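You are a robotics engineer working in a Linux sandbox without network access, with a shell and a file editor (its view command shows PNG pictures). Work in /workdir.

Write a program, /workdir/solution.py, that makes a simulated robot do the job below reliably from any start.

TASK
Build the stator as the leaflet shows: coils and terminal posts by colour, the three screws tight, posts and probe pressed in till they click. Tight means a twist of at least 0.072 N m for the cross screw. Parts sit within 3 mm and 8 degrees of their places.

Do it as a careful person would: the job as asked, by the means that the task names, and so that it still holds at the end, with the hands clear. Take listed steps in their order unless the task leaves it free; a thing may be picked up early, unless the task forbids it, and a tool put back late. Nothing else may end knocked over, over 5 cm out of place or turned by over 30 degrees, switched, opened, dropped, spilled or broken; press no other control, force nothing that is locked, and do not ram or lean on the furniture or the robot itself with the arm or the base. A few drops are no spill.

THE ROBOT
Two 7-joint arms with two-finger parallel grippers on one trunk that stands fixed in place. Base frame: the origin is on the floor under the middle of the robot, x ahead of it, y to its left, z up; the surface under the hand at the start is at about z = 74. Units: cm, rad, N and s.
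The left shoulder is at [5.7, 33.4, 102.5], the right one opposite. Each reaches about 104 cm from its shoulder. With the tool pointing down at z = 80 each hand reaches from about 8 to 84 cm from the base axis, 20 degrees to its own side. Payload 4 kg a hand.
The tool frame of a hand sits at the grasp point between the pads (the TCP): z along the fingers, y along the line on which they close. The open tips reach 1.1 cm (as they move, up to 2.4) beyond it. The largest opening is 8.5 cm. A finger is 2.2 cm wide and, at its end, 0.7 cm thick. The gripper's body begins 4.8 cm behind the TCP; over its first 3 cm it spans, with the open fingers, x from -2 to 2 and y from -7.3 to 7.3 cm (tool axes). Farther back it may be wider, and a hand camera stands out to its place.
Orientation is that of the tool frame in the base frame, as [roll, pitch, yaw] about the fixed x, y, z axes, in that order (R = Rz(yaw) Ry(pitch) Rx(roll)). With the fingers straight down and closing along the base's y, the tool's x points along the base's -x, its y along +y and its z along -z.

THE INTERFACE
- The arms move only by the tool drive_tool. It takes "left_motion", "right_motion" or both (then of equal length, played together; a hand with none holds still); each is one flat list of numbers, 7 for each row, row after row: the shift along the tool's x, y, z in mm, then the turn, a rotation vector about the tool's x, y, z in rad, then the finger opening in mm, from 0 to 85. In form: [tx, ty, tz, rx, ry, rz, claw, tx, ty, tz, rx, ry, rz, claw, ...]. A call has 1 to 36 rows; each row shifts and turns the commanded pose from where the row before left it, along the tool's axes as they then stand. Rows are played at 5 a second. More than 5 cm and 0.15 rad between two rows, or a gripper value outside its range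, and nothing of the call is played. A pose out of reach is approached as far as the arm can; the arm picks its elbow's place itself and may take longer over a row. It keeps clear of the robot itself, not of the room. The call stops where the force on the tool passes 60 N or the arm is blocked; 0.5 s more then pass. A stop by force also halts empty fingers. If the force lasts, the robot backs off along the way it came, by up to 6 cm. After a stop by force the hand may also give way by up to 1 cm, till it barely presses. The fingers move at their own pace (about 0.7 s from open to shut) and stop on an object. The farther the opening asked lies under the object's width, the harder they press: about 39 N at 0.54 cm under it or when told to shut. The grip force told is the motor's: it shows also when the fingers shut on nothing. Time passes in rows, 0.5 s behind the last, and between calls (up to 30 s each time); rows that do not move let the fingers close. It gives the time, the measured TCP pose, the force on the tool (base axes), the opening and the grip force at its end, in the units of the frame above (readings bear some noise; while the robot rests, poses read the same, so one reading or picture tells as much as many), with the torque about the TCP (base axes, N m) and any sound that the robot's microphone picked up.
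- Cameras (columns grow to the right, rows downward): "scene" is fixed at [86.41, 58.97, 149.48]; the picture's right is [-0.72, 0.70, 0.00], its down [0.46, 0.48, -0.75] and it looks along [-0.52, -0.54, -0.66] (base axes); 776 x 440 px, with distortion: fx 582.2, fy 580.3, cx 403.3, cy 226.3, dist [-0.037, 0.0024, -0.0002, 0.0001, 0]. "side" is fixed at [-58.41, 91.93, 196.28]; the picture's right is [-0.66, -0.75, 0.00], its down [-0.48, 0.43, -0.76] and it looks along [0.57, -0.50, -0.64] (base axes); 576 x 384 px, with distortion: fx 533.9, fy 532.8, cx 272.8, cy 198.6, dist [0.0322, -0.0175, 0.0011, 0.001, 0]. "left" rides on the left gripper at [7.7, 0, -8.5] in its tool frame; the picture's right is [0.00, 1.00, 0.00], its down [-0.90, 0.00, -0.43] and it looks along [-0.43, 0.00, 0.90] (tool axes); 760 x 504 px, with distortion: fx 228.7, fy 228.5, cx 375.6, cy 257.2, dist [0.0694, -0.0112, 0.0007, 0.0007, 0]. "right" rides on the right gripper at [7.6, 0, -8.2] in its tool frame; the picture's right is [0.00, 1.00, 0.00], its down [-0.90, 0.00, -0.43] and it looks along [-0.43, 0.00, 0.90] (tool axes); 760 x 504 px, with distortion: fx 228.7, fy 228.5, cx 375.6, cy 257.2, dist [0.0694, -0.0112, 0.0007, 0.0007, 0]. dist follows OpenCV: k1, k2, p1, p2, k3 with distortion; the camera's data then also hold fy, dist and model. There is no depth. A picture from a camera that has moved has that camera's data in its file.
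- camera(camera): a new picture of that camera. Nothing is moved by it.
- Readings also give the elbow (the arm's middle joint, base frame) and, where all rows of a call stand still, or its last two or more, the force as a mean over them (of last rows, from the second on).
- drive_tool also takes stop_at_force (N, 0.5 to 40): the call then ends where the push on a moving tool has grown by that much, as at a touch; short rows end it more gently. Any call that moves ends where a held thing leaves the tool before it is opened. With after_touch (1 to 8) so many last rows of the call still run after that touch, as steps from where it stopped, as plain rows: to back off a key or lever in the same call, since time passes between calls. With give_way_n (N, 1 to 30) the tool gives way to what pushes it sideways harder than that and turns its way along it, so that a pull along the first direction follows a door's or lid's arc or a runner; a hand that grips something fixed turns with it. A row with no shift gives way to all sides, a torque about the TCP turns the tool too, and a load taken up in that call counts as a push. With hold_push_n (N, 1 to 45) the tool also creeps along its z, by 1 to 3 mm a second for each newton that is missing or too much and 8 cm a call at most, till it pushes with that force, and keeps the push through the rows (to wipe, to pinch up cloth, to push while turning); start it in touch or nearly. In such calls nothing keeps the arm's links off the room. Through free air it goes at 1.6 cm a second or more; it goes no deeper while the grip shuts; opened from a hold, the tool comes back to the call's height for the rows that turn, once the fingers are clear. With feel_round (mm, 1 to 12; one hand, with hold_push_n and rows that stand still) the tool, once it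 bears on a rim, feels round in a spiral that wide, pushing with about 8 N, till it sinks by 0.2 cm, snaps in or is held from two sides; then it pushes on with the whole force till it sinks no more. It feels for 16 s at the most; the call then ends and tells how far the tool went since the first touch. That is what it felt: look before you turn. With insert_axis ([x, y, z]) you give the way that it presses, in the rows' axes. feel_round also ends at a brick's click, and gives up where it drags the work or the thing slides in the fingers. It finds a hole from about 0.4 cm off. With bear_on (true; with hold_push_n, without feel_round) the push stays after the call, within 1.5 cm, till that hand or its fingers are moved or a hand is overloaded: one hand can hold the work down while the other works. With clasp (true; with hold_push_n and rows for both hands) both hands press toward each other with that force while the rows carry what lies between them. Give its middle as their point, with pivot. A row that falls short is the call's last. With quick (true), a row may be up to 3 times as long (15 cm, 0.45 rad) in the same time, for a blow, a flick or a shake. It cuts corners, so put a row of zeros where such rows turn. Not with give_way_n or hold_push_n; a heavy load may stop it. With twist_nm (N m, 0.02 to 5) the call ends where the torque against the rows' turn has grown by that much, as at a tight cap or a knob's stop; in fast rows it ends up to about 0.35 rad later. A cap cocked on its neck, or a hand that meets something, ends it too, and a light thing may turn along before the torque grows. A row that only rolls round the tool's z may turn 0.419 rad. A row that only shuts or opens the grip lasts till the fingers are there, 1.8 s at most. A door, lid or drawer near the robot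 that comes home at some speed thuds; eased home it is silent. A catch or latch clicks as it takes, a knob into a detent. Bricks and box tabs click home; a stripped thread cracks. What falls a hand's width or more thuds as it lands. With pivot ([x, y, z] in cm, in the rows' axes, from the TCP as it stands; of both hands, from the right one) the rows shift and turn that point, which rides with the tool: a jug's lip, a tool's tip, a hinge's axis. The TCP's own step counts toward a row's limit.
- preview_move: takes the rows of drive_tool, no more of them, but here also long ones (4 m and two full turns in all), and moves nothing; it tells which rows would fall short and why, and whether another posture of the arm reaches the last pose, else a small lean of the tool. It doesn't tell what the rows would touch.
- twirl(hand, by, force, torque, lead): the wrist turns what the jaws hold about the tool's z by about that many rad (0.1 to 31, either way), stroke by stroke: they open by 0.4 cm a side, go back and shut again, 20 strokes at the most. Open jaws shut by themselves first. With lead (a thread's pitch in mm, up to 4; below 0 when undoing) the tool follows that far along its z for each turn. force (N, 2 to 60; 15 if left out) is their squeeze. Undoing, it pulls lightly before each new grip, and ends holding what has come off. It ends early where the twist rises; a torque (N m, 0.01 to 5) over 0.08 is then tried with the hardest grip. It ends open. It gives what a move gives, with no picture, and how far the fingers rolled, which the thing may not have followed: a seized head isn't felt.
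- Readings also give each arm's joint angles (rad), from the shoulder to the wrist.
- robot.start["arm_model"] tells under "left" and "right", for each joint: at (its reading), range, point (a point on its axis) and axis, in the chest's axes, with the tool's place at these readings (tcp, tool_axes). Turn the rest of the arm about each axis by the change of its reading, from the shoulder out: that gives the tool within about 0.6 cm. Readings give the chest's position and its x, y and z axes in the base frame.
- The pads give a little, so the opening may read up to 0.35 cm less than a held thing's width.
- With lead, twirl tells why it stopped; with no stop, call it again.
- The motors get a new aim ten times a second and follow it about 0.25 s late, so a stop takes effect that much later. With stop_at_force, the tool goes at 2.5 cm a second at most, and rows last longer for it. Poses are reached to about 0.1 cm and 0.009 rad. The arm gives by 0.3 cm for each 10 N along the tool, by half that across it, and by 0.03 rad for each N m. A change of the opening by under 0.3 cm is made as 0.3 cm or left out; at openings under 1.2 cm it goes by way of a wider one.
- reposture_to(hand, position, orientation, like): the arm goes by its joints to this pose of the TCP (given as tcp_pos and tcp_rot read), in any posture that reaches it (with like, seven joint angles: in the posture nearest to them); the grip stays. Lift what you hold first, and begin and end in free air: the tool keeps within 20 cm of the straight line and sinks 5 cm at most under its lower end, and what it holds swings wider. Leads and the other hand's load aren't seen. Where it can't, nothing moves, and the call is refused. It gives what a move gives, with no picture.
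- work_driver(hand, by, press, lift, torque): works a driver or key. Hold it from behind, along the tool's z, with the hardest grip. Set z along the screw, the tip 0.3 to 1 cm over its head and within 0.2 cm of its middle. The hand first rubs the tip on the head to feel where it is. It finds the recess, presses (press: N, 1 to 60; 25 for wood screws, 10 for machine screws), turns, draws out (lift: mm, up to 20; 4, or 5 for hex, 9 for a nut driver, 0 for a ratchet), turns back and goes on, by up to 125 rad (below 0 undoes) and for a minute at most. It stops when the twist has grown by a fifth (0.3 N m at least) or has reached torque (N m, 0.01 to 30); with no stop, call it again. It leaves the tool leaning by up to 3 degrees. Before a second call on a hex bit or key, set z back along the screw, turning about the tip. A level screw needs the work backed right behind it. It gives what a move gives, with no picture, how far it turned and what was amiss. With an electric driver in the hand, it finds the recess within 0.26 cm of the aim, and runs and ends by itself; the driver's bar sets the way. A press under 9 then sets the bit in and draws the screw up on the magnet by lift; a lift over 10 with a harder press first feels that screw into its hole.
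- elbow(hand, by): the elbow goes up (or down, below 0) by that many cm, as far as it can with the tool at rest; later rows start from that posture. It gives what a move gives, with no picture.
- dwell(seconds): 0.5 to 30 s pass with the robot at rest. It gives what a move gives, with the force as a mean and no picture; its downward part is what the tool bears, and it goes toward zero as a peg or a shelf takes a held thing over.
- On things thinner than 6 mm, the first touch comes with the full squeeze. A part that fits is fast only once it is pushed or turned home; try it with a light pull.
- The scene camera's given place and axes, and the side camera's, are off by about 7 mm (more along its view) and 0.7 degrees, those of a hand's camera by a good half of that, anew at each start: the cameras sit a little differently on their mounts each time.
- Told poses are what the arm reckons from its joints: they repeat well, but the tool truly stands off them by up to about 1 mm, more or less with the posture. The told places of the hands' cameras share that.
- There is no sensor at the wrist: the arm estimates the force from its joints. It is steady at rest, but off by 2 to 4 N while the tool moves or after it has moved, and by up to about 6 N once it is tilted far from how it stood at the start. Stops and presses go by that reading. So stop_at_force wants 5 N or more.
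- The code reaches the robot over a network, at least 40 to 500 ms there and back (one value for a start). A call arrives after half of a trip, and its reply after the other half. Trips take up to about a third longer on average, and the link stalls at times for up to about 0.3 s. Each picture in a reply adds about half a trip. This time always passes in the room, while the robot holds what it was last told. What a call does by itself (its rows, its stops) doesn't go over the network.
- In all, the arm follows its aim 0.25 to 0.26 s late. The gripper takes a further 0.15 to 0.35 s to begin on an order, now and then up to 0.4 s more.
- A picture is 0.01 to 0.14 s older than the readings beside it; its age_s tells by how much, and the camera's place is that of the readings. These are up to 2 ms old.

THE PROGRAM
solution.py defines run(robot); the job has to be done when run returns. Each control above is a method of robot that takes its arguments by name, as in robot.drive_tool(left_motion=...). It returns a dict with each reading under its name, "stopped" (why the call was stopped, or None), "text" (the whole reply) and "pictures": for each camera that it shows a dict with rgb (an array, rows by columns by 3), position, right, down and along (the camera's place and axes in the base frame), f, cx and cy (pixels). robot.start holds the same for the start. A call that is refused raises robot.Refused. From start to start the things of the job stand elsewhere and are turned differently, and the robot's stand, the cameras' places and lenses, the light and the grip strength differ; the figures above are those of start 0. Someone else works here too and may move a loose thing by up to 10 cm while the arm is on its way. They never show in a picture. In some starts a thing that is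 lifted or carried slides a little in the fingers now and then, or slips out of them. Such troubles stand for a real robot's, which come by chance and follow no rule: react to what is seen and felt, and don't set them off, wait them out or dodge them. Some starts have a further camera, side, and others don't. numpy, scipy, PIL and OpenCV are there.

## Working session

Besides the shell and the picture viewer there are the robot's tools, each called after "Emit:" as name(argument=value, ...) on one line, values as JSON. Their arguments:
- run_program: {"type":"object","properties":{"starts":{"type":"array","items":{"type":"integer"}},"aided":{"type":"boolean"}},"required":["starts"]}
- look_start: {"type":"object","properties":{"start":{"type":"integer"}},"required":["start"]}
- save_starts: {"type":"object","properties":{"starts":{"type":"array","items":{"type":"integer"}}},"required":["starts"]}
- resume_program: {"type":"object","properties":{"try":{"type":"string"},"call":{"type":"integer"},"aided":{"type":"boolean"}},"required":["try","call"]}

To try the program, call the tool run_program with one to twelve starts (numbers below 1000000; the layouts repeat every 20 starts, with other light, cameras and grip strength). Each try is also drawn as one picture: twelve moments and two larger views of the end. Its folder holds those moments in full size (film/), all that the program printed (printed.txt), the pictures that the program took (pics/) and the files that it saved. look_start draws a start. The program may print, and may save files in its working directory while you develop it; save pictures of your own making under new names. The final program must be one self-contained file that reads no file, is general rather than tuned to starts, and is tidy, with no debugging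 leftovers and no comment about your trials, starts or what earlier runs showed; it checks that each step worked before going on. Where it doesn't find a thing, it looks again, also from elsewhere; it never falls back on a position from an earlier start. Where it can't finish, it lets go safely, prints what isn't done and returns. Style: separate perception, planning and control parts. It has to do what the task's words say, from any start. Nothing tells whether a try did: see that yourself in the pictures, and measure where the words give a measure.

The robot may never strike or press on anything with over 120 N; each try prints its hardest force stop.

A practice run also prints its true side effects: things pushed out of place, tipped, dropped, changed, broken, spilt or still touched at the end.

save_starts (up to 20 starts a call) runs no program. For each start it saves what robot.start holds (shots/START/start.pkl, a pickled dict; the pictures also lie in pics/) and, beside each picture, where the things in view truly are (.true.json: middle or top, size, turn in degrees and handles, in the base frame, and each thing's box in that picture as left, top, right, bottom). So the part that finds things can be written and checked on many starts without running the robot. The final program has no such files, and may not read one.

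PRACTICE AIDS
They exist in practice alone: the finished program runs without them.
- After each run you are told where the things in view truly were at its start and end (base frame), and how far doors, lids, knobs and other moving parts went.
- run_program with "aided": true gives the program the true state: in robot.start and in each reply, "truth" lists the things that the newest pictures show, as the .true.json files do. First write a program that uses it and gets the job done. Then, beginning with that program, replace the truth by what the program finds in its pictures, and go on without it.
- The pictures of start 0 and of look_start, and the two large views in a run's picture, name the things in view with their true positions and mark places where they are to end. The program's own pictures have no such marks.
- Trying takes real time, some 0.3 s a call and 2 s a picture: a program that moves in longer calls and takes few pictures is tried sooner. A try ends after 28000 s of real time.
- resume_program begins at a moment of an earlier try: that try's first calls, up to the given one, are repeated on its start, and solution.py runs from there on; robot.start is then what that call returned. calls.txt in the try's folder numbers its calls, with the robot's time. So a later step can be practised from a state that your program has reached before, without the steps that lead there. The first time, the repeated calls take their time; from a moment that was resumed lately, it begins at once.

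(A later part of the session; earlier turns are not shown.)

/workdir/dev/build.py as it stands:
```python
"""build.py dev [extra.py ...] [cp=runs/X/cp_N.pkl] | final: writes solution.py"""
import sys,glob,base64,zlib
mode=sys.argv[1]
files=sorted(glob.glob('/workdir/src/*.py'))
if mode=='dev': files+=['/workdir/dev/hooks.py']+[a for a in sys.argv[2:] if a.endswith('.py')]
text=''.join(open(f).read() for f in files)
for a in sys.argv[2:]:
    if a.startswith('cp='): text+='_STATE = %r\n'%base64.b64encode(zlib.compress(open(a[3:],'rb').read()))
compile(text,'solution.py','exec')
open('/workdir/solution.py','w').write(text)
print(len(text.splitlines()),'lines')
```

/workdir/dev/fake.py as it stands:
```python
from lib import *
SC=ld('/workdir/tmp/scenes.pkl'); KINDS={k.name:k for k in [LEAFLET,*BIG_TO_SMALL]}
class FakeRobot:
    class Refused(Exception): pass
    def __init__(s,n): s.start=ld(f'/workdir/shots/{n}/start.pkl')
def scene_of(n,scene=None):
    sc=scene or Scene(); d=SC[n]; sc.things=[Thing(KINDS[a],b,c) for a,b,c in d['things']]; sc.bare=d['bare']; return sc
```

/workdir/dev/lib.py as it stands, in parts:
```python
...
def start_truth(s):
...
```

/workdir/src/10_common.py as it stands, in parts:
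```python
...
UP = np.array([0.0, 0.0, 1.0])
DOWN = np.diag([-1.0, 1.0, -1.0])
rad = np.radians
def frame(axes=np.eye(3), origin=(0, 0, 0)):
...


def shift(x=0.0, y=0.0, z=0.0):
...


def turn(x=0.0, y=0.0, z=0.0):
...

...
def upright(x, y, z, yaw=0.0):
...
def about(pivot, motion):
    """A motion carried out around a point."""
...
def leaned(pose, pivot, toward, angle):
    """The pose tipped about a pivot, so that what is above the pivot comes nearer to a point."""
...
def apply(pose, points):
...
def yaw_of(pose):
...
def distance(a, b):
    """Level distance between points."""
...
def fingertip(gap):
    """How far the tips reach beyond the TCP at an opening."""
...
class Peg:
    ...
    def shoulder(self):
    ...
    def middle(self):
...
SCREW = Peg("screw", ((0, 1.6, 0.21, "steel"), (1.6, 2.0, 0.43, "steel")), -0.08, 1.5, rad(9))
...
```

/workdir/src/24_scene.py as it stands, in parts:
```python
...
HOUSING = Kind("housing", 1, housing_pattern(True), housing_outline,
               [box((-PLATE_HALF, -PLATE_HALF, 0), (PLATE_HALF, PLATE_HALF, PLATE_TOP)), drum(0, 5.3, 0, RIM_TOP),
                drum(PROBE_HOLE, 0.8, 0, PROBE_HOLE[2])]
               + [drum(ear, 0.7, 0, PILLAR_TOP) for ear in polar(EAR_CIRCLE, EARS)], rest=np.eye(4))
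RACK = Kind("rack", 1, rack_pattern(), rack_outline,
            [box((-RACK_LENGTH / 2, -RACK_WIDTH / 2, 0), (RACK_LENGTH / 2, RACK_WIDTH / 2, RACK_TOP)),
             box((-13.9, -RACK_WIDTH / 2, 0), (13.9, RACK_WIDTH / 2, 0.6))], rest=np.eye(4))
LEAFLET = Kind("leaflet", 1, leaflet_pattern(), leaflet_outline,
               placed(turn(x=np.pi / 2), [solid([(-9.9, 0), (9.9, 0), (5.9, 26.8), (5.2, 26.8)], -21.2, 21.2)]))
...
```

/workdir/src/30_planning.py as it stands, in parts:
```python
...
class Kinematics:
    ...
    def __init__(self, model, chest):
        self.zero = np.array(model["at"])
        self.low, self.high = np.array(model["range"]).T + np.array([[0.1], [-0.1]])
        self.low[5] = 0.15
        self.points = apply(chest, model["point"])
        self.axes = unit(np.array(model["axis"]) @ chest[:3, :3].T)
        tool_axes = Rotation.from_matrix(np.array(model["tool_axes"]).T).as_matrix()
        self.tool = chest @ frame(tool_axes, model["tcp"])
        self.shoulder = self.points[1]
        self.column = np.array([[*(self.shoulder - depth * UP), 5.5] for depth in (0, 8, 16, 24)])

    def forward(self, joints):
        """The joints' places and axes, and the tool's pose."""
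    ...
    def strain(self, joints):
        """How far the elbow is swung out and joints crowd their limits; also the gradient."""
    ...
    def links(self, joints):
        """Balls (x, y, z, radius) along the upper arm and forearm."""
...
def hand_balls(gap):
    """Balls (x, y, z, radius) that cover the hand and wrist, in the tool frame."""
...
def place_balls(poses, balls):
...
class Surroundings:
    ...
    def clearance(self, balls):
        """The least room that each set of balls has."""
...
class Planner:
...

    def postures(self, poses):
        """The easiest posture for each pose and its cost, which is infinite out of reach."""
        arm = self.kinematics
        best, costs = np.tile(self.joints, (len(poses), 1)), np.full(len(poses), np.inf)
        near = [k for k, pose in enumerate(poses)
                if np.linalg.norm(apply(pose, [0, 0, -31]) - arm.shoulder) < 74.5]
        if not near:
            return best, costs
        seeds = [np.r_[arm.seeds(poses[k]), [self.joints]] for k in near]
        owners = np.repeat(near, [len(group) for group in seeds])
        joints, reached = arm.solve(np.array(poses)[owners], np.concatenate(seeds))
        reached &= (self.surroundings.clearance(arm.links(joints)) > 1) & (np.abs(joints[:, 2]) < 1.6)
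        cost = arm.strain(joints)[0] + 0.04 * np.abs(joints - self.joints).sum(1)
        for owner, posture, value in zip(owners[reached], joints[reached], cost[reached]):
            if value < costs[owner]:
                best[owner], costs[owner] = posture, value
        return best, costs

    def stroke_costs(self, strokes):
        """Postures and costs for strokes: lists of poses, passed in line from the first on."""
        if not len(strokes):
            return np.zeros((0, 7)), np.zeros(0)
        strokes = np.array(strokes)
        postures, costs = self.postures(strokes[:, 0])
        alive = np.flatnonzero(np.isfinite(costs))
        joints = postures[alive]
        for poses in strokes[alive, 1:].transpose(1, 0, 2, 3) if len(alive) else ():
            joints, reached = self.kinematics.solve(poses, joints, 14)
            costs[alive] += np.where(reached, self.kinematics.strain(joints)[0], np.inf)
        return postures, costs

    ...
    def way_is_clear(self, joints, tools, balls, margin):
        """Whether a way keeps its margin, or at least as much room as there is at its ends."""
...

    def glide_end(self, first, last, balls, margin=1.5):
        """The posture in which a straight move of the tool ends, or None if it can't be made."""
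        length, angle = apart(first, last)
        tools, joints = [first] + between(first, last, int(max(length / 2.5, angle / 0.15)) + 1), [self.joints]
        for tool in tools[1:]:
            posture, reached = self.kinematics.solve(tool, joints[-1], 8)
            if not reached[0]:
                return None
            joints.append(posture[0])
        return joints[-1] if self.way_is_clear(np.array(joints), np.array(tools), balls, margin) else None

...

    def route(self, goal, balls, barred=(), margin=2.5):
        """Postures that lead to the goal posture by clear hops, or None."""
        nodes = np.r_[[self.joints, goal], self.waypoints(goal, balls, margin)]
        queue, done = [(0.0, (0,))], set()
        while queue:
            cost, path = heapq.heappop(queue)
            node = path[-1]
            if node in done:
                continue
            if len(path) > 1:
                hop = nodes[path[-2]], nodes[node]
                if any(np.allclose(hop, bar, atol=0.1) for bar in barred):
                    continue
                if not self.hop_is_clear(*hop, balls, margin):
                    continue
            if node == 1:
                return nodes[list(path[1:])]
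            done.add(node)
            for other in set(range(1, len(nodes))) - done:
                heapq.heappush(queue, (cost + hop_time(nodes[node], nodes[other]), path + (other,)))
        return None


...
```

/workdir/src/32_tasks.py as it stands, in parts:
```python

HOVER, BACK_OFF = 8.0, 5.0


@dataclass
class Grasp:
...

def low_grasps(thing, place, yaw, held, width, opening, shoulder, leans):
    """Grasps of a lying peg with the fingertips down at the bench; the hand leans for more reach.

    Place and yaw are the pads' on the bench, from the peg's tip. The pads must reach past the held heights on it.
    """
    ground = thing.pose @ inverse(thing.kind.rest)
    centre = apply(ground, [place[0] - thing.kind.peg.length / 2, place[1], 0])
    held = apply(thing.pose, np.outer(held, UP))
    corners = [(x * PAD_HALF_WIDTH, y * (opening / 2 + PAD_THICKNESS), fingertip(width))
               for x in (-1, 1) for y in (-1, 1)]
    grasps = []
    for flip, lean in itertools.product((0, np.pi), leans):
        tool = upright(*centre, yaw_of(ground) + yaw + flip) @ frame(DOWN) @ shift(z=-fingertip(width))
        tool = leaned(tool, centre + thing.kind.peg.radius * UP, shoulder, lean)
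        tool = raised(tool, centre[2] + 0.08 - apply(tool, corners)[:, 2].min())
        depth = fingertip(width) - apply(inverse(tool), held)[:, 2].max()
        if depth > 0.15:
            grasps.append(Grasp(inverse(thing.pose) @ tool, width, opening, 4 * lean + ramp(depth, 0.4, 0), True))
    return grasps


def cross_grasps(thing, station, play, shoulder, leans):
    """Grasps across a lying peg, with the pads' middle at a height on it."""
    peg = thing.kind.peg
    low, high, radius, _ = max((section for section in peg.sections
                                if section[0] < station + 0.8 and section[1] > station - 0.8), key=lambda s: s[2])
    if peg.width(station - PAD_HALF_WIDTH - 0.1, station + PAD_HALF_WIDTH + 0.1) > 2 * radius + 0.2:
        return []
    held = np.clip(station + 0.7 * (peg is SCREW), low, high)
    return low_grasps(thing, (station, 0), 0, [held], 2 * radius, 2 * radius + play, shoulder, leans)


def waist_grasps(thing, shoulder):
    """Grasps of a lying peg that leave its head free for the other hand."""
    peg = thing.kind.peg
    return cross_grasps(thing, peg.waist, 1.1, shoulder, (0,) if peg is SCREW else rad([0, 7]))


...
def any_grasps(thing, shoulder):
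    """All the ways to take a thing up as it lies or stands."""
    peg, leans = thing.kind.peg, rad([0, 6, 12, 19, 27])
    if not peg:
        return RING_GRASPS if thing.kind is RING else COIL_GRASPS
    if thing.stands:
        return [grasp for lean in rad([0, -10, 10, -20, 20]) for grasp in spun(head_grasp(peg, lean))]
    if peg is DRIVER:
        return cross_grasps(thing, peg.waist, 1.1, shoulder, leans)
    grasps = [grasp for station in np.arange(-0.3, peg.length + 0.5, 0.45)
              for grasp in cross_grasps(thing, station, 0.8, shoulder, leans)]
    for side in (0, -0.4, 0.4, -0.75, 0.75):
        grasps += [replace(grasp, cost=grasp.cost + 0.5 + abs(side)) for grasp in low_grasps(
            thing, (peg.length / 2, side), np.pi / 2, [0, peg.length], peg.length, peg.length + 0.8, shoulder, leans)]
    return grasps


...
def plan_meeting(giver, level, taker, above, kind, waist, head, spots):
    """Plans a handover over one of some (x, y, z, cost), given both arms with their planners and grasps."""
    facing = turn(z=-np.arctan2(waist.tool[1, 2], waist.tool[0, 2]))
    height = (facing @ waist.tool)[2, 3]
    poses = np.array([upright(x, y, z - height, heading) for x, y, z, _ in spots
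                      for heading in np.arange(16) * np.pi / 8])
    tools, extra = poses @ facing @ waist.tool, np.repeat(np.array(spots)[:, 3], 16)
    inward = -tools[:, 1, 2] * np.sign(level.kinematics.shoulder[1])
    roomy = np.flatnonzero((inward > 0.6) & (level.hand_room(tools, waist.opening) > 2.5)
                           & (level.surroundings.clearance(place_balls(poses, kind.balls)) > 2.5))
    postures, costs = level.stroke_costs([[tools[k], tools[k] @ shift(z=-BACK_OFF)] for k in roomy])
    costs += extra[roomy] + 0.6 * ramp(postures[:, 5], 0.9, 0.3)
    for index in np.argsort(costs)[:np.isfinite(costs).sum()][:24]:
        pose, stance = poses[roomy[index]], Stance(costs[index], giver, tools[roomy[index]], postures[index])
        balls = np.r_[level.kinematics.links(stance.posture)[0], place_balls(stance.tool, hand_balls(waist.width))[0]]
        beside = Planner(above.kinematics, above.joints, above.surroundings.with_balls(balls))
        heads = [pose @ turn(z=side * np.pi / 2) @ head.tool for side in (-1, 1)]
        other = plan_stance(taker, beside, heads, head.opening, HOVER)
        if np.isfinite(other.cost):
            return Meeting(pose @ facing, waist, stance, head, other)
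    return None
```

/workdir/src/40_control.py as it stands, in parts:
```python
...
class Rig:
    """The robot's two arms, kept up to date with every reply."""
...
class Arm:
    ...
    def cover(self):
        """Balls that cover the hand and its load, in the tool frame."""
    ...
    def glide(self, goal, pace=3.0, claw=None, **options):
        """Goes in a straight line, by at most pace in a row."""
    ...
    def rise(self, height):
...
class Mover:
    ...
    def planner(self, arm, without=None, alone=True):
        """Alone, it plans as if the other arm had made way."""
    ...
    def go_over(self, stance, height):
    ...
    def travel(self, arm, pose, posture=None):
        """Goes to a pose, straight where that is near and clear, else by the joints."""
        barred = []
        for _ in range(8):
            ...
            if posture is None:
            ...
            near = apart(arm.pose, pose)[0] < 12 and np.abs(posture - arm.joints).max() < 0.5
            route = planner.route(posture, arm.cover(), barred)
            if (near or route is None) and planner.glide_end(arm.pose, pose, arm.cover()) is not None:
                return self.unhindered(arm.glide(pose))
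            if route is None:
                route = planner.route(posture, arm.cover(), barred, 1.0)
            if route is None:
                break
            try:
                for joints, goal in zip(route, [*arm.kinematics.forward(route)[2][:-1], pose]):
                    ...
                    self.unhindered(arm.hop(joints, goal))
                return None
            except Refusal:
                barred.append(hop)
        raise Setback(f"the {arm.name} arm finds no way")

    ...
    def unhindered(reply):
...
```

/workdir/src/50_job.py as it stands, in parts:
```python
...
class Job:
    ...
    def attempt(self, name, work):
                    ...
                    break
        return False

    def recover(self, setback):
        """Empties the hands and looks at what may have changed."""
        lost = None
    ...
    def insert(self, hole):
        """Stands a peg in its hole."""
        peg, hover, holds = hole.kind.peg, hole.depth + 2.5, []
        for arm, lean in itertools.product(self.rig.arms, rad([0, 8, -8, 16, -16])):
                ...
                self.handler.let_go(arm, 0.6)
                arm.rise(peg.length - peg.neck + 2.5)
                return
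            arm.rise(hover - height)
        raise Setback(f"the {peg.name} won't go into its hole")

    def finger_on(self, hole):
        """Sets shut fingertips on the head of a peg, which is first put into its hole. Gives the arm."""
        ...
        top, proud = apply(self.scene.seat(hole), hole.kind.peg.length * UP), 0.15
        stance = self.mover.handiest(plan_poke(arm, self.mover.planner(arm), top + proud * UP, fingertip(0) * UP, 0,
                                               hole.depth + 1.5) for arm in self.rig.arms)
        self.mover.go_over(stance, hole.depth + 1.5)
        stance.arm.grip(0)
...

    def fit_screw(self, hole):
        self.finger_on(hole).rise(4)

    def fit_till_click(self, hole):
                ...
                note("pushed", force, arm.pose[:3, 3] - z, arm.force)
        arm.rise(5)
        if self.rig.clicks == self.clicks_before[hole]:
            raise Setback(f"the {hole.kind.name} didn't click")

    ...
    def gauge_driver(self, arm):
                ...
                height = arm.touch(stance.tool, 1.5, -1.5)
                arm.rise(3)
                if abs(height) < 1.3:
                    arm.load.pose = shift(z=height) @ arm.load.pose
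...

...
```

```bash
cd /workdir/dev; export OMP_NUM_THREADS=1 OPENBLAS_NUM_THREADS=1; cat > t22.py <<'E'
from fake import *
sc=scene_of(14)
for t in sc.things:
    if t.kind.peg or t.kind in (RACK,LEAFLET,HOUSING): print(t.kind.name,t.middle.round(1),np.degrees(np.arctan2(t.pose[1,2],t.pose[0,2])).round() if t.kind.peg else np.degrees(yaw_of(t.pose)).round(),round(t.score,2),'dist',distance(t.middle,[6,-33.4]).round(1),distance(t.middle,[6,33.4]).round(1))
print([(t['name'],t['centre']) for t in start_truth(14) if 'post' in t['name']])
E
(timeout 500 python t21.py 2 > ../tmp/d1.txt &  timeout 500 python t22.py > ../tmp/d2.txt; wait); cat ../tmp/d1.txt ../tmp/d2.txt
```

```text
right from [ 43.776 -28.701  85.782] [-0.378  0.913 -0.156] [-0.618  1.23  -0.297  1.41  -0.574  1.679  2.623] 
 to [ 34. -47. 105.] [ 0.  0. -1.] [-0.541  0.028 -0.075  1.82   0.002  1.294  2.036]
other [ 41.    -22.     88.657] leaflet [82.979  3.413 74.   ]
start room hand [2.124] links [0.552]
goal room hand [10.755] links [19.705]
38 waypoints
direct [2.1 0.  0.4 0. ]
[ 56. -27. 108.] [-0.4  0.7 -0.3  1.1 -0.6  1.7  2.6] [2.8 0.  0.6 0. ] [1.8 0.  4.  1. ]
[ 41. -35.  98.] [-0.6  0.6 -0.2  1.6 -0.4  1.6  2.4] [0.6 0.  0.3 0. ] [1.  0.  4.6 1. ]
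[ 41. -51. 102.] [-1.   0.5 -0.2  1.5 -0.4  1.6  2.4] [ 2.4  0.  -5.1  0. ] [1.1 0.  5.9 1. ]
[ 53. -35. 114.] [-0.5  0.3 -0.2  1.2 -0.4  1.6  2.4] [3.9 0.  0.2 0. ] [1.2 0.  4.9 1. ]
[ 31. -37. 103.] [-0.7  0.1 -0.2  1.9 -0.3  1.5  2.3] [ 2.5  0.  -0.1  0. ] [ 0.8 -0.2  7.1  1. ]
[ 25. -36. 117.] [-0.9 -0.7 -0.2  1.9 -0.3  1.5  2.3] [ 8.1  0.  -1.4  0. ] [2.2 0.  9.8 1. ]
[ 37. -41. 112.] [-0.6 -0.  -0.1  1.7 -0.2  1.4  2.2] [2.6 0.  0.1 0. ] [0.2 0.  5.5 1. ]
[ 37. -41. 121.] [-0.6 -0.2 -0.1  1.6 -0.2  1.4  2.2] [ 4.9  0.  -0.2  0. ] [1.  0.  7.4 1. ]
[ 36. -44. 108.] [-0.6  0.  -0.1  1.8 -0.1  1.4  2.1] [2.1 0.  0.3 0. ] [0.1 0.  7.8 1. ]
[ 36. -60. 112.] [-0.9  0.1 -0.1  1.5 -0.1  1.4  2.1] [ 5.6  0.  -3.8  0. ] [0.9 0.  6.8 1. ]
[ 47. -48. 124.] [-0.5 -0.  -0.1  1.3 -0.1  1.4  2.1] [ 7.5  0.  -0.5  0. ] [1.5 0.  9.8 1. ]
[ 27. -44. 113.] [-0.6 -0.4 -0.1  2.   0.   1.3  2. ] [3.3 0.  0.4 0. ] [ 0.7  0.  10.   1. ]
[ 21. -41. 127.] [-0.6 -0.9 -0.1  1.9  0.   1.3  2. ] [ 8.5  0.  -0.1  0. ] [ 2.9  0.  10.1  1. ]
leaflet [71.1  5.1 74. ] 1.0 0.99 dist 75.6 71.0
housing [35.3 -6.2 74. ] 129.0 0.9 dist 40.0 49.2
rack [ 47.6 -33.1  74. ] 90.0 1.0 dist 41.6 78.5
screwdriver [ 30.2 -45.   75.6] -178.0 0.76 dist 26.8 82.1
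probe [ 62.3 -44.3  74.7] -159.0 0.96 dist 57.3 96.0
blue post [ 67.7 -20.2  74.7] 167.0 0.8 dist 63.1 81.7
red post [ 61.1 -22.5  74.7] 167.0 0.83 dist 56.2 78.5
yellow post [ 53.7 -37.8  74.7] -178.0 0.91 dist 47.9 85.7
screw [ 41.5 -32.2  74.3] 23.0 0.96 dist 35.5 74.6
screw [50.6 -6.8 74.3] -169.0 0.95 dist 52.0 60.1
screw [55.8 -6.7 74.3] -2.0 0.91 dist 56.5 64.0
[('red terminal post', [61.4, -22.3, 74.7]), ('yellow terminal post', [54.0, -37.8, 74.7]), ('blue terminal post', [68.1, -20.0, 74.7])]
```

```bash
cd /workdir/dev; python - <<'E'
from fake import *
r=FakeRobot(0); rig=Rig(r); k=rig.left.kinematics
print(k.low,k.high,k.shoulder)
for q4 in (0,.1,.2,.3,.4,.5,.6,.8):
    p,a,t=k.forward([0,1.2,0,q4,0,1.2,0]); print(q4,np.linalg.norm(p[0,5]-k.shoulder).round(2), np.linalg.norm(apply(t[0],[0,0,-31])-k.shoulder).round(2))
E
```

```text
[-2.954 -2.099 -2.954  0.135 -2.954  0.15  -2.954] [2.954 2.099 2.954 2.431 2.954 1.942 2.954] [  5.66  33.42 102.49]
0 73.83 73.81
0.1 73.74 73.73
0.2 73.48 73.46
0.3 73.03 73.02
0.4 72.41 72.4
0.5 71.61 71.6
0.6 70.64 70.63
0.8 68.18 68.18
```

```bash
cd /workdir; python - <<'E'
def sub(p,*pairs):
    s=open(p).read()
    for a,b in pairs:
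        assert s.count(a)==1,(p,a,s.count(a))
        s=s.replace(a,b)
    open(p,'w').write(s)
open('dev/ed.py','w').write('''def sub(p,*pairs):
    p='/workdir/'+p; s=open(p).read()
    for a,b in pairs:
        assert s.count(a)==1,(p,a,s.count(a))
        s=s.replace(a,b)
    open(p,'w').write(s)
''')
sub('src/30_planning.py',("self.low[5] = 0.15","self.low[[3, 5]] = 0.22, 0.15"),("< 74.5]","< 73.6]"))
sub('src/32_tasks.py',
("""        balls = np.r_[level.kinematics.links(stance.posture)[0], place_balls(stance.tool, hand_balls(waist.width))[0]]
""","""        balls = np.r_[level.kinematics.links(stance.posture)[0] + [0, 0, 0, 4],
                      place_balls(stance.tool, hand_balls(waist.width))[0]]
"""),
("def low_grasps(thing, place, yaw, held, width, opening, shoulder, leans):\n    \"\"\"Grasps of a lying peg with the fingertips down at the bench; the hand leans for more reach.\n",
 "def low_grasps(thing, place, yaw, held, width, opening, shoulder, leans):\n    \"\"\"Grasps of a lying peg with the fingertips down at the bench; the hand leans for more reach or room.\n"),
("""    for flip, lean in itertools.product((0, np.pi), leans):
        tool = upright(*centre, yaw_of(ground) + yaw + flip) @ frame(DOWN) @ shift(z=-fingertip(width))
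        tool = leaned(tool, centre + thing.kind.peg.radius * UP, shoulder, lean)
""","""    for flip, (lean, aside) in itertools.product((0, np.pi), leans):
        tool = upright(*centre, yaw_of(ground) + yaw + flip) @ frame(DOWN) @ shift(z=-fingertip(width))
        tool = leaned(tool, centre + thing.kind.peg.radius * UP, apply(about(centre, turn(z=aside)), shoulder), lean)
"""),
("(0,) if peg is SCREW else rad([0, 7]))","LEANS[:1] if peg is SCREW else LEANS[:2])"),
("    peg, leans = thing.kind.peg, rad([0, 6, 12, 19, 27])\n","    peg = thing.kind.peg\n"),
("cross_grasps(thing, peg.waist, 1.1, shoulder, leans)","cross_grasps(thing, peg.waist, 1.1, shoulder, LEANS)"),
("cross_grasps(thing, station, 0.8, shoulder, leans)]","cross_grasps(thing, station, 0.8, shoulder, LEANS)]"),
("peg.length + 0.8, shoulder, leans)]","peg.length + 0.8, shoulder, LEANS)]"),
("HOVER, BACK_OFF = 8.0, 5.0\n","""HOVER, BACK_OFF = 8.0, 5.0
# How far a hand may lean, and by how much that is turned aside from the way to its shoulder.
LEANS = rad([(0, 0), (7, 0), (13, 0), (20, 0), (27, 0), (10, 75), (10, -75), (20, 75), (20, -75)])
"""))
sub('src/50_job.py',
("peg, hover, holds = hole.kind.peg, hole.depth + 2.5, []","peg, holds = hole.kind.peg, []\n        hover = max(hole.depth, peg.length - peg.neck) + 2"),
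("                arm.rise(peg.length - peg.neck + 2.5)\n","                arm.rise(hover - height)\n"),
("""fingertip(0) * UP, 0,
                                               hole.depth + 1.5) for arm in self.rig.arms)
        self.mover.go_over(stance, hole.depth + 1.5)""","""fingertip(0) * UP, 0,
                                               hole.depth + 2) for arm in self.rig.arms)
        self.mover.go_over(stance, hole.depth + 2)"""),
("self.finger_on(hole).rise(4)","self.finger_on(hole).rise(3)"),
("        arm.rise(5)\n","        arm.rise(3)\n"),
("        arm.rise(3)\n        return resisted","        arm.rise(2)\n        return resisted"),
)
E
cd dev; export OMP_NUM_THREADS=1 OPENBLAS_NUM_THREADS=1; (timeout 570 python dry.py 0 2 6 | cut -c1-600 > ../tmp/d1.txt &  timeout 570 python dry.py 14 16 18 | cut -c1-600 > ../tmp/d2.txt; wait); cat ../tmp/d1.txt ../tmp/d2.txt | sed 's/redC. redC. lowC. lowC. lueC. lueC. //'
```

```text
0 sim 1232 cpu 27 ok ringL crewL crewR crewR DRVL (down) DRVL <0> <0> <0> (down) DRVL (down) luePR (down) luePL redPR lowPR robeR
screw 3: the right arm finds no way
screw 3: no screw is to be seen
2 sim 355 cpu 19 LEFT screw 3 ringL crewR crewL crewR ('SETBACK', 'screw 3', Setback('the right arm finds no way')) ('SETBACK in recovery', Setback('the right arm finds no way')) ('SETBACK in recovery', Setback('the right arm finds no way')) ('SETBACK in recovery', Setback('the right arm finds no way')) ('SHORT', 'left', array([ 41., -22., 105.])) ('SETBACK in recovery', Setback('the right arm finds no way')) ('SETBACK', 'screw 3', Missing('no screw is to be seen')) ('SETBACK in recovery', Setback('the right arm finds no way')) ('SETBACK in recovery', Setbac
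6 sim 1278 cpu 30 ok ringL crewR crewR (down) crewR crewR DRVR <6> <8> <0> (down) luePR redPR lowPR robeR
14 sim 1336 cpu 31 ok ringL crewL crewL crewR DRVL (down) DRVL <0> <0> <0> (down) DRVR (down) luePR (down) luePR redPR lowPR robeR
16 sim 1406 cpu 35 ok redCL redCR lowCR lowCL (down) lowCR lueCR lueCL ringL crewL crewR crewR DRVR (down) DRVL <8> <8> <0> (down) DRVR (down) luePR redPR lowPR robeR
18 sim 1318 cpu 30 ok ringL crewR crewR crewR DRVR (down) DRVL <0> <0> <0> (down) DRVR (down) luePR redPR lowPR robeR
```

```bash
cd /workdir/dev; python - <<'E'
from ed import sub
sub('src/30_planning.py',
("""        reached &= (self.surroundings.clearance(arm.links(joints)) > 1) & (np.abs(joints[:, 2]) < 1.6)
""","""        reached &= self.arm_is_clear(joints)
"""),
("""    def postures(self, poses):
""","""    def arm_is_clear(self, joints):
        return (self.surroundings.clearance(self.kinematics.links(joints)) > 2) & (np.abs(joints[:, 2]) < 1.6)

    def postures(self, poses):
"""),
("""            costs[alive] += np.where(reached, self.kinematics.strain(joints)[0], np.inf)
""","""            costs[alive] += np.where(reached & self.arm_is_clear(joints), self.kinematics.strain(joints)[0], np.inf)
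"""))
sub('src/40_control.py',
("""            route = planner.route(posture, arm.cover(), barred)
            if (near or route is None) and planner.glide_end(arm.pose, pose, arm.cover()) is not None:
                return self.unhindered(arm.glide(pose))
            if route is None:
                route = planner.route(posture, arm.cover(), barred, 1.0)
            if route is None:
                break
""","""            for margin in (2.5, 1.0, 0.0):
                route = planner.route(posture, arm.cover(), barred, margin)
                if (near or route is None) and planner.line_is_clear(arm.pose, pose, arm.cover(), 0.6 * margin):
                    return self.unhindered(arm.glide(pose))
                if route is not None:
                    break
            else:
                break
"""))
sub('src/30_planning.py',
("""    def glide_end(self, first, last, balls, margin=1.5):
        \"\"\"The posture in which a straight move of the tool ends, or None if it can't be made.\"\"\"
""","""    def line_is_clear(self, first, last, balls, margin):
        \"\"\"Whether the tool may go straight from one pose to another.\"\"\"
"""),
("""                return None
            joints.append(posture[0])
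        return joints[-1] if self.way_is_clear(np.array(joints), np.array(tools), balls, margin) else None
""","""                return False
            joints.append(posture[0])
        return self.way_is_clear(np.array(joints), np.array(tools), balls, margin)
"""),
("barred=(), margin=2.5):","barred, margin):"))
E
export OMP_NUM_THREADS=1 OPENBLAS_NUM_THREADS=1; (timeout 570 python dry.py 2 | cut -c1-600 > ../tmp/d1.txt &  timeout 570 python dry.py 19 | cut -c1-600 > ../tmp/d2.txt; wait); cat ../tmp/d1.txt ../tmp/d2.txt | sed 's/redC. redC. lowC. lowC. lueC. lueC. //'; cd ..; python dev/build.py dev
```

```text
2 sim 1242 cpu 28 ok ringL crewR crewL crewR DRVR <0> <0> <0> (down) luePR redPR lowPR robeR
19 sim 1283 cpu 29 ok ringL crewR crewR crewL DRVR <2> <0> <0> (down) luePR redPR lowPR (down) lowPR robeR
2624 lines
```

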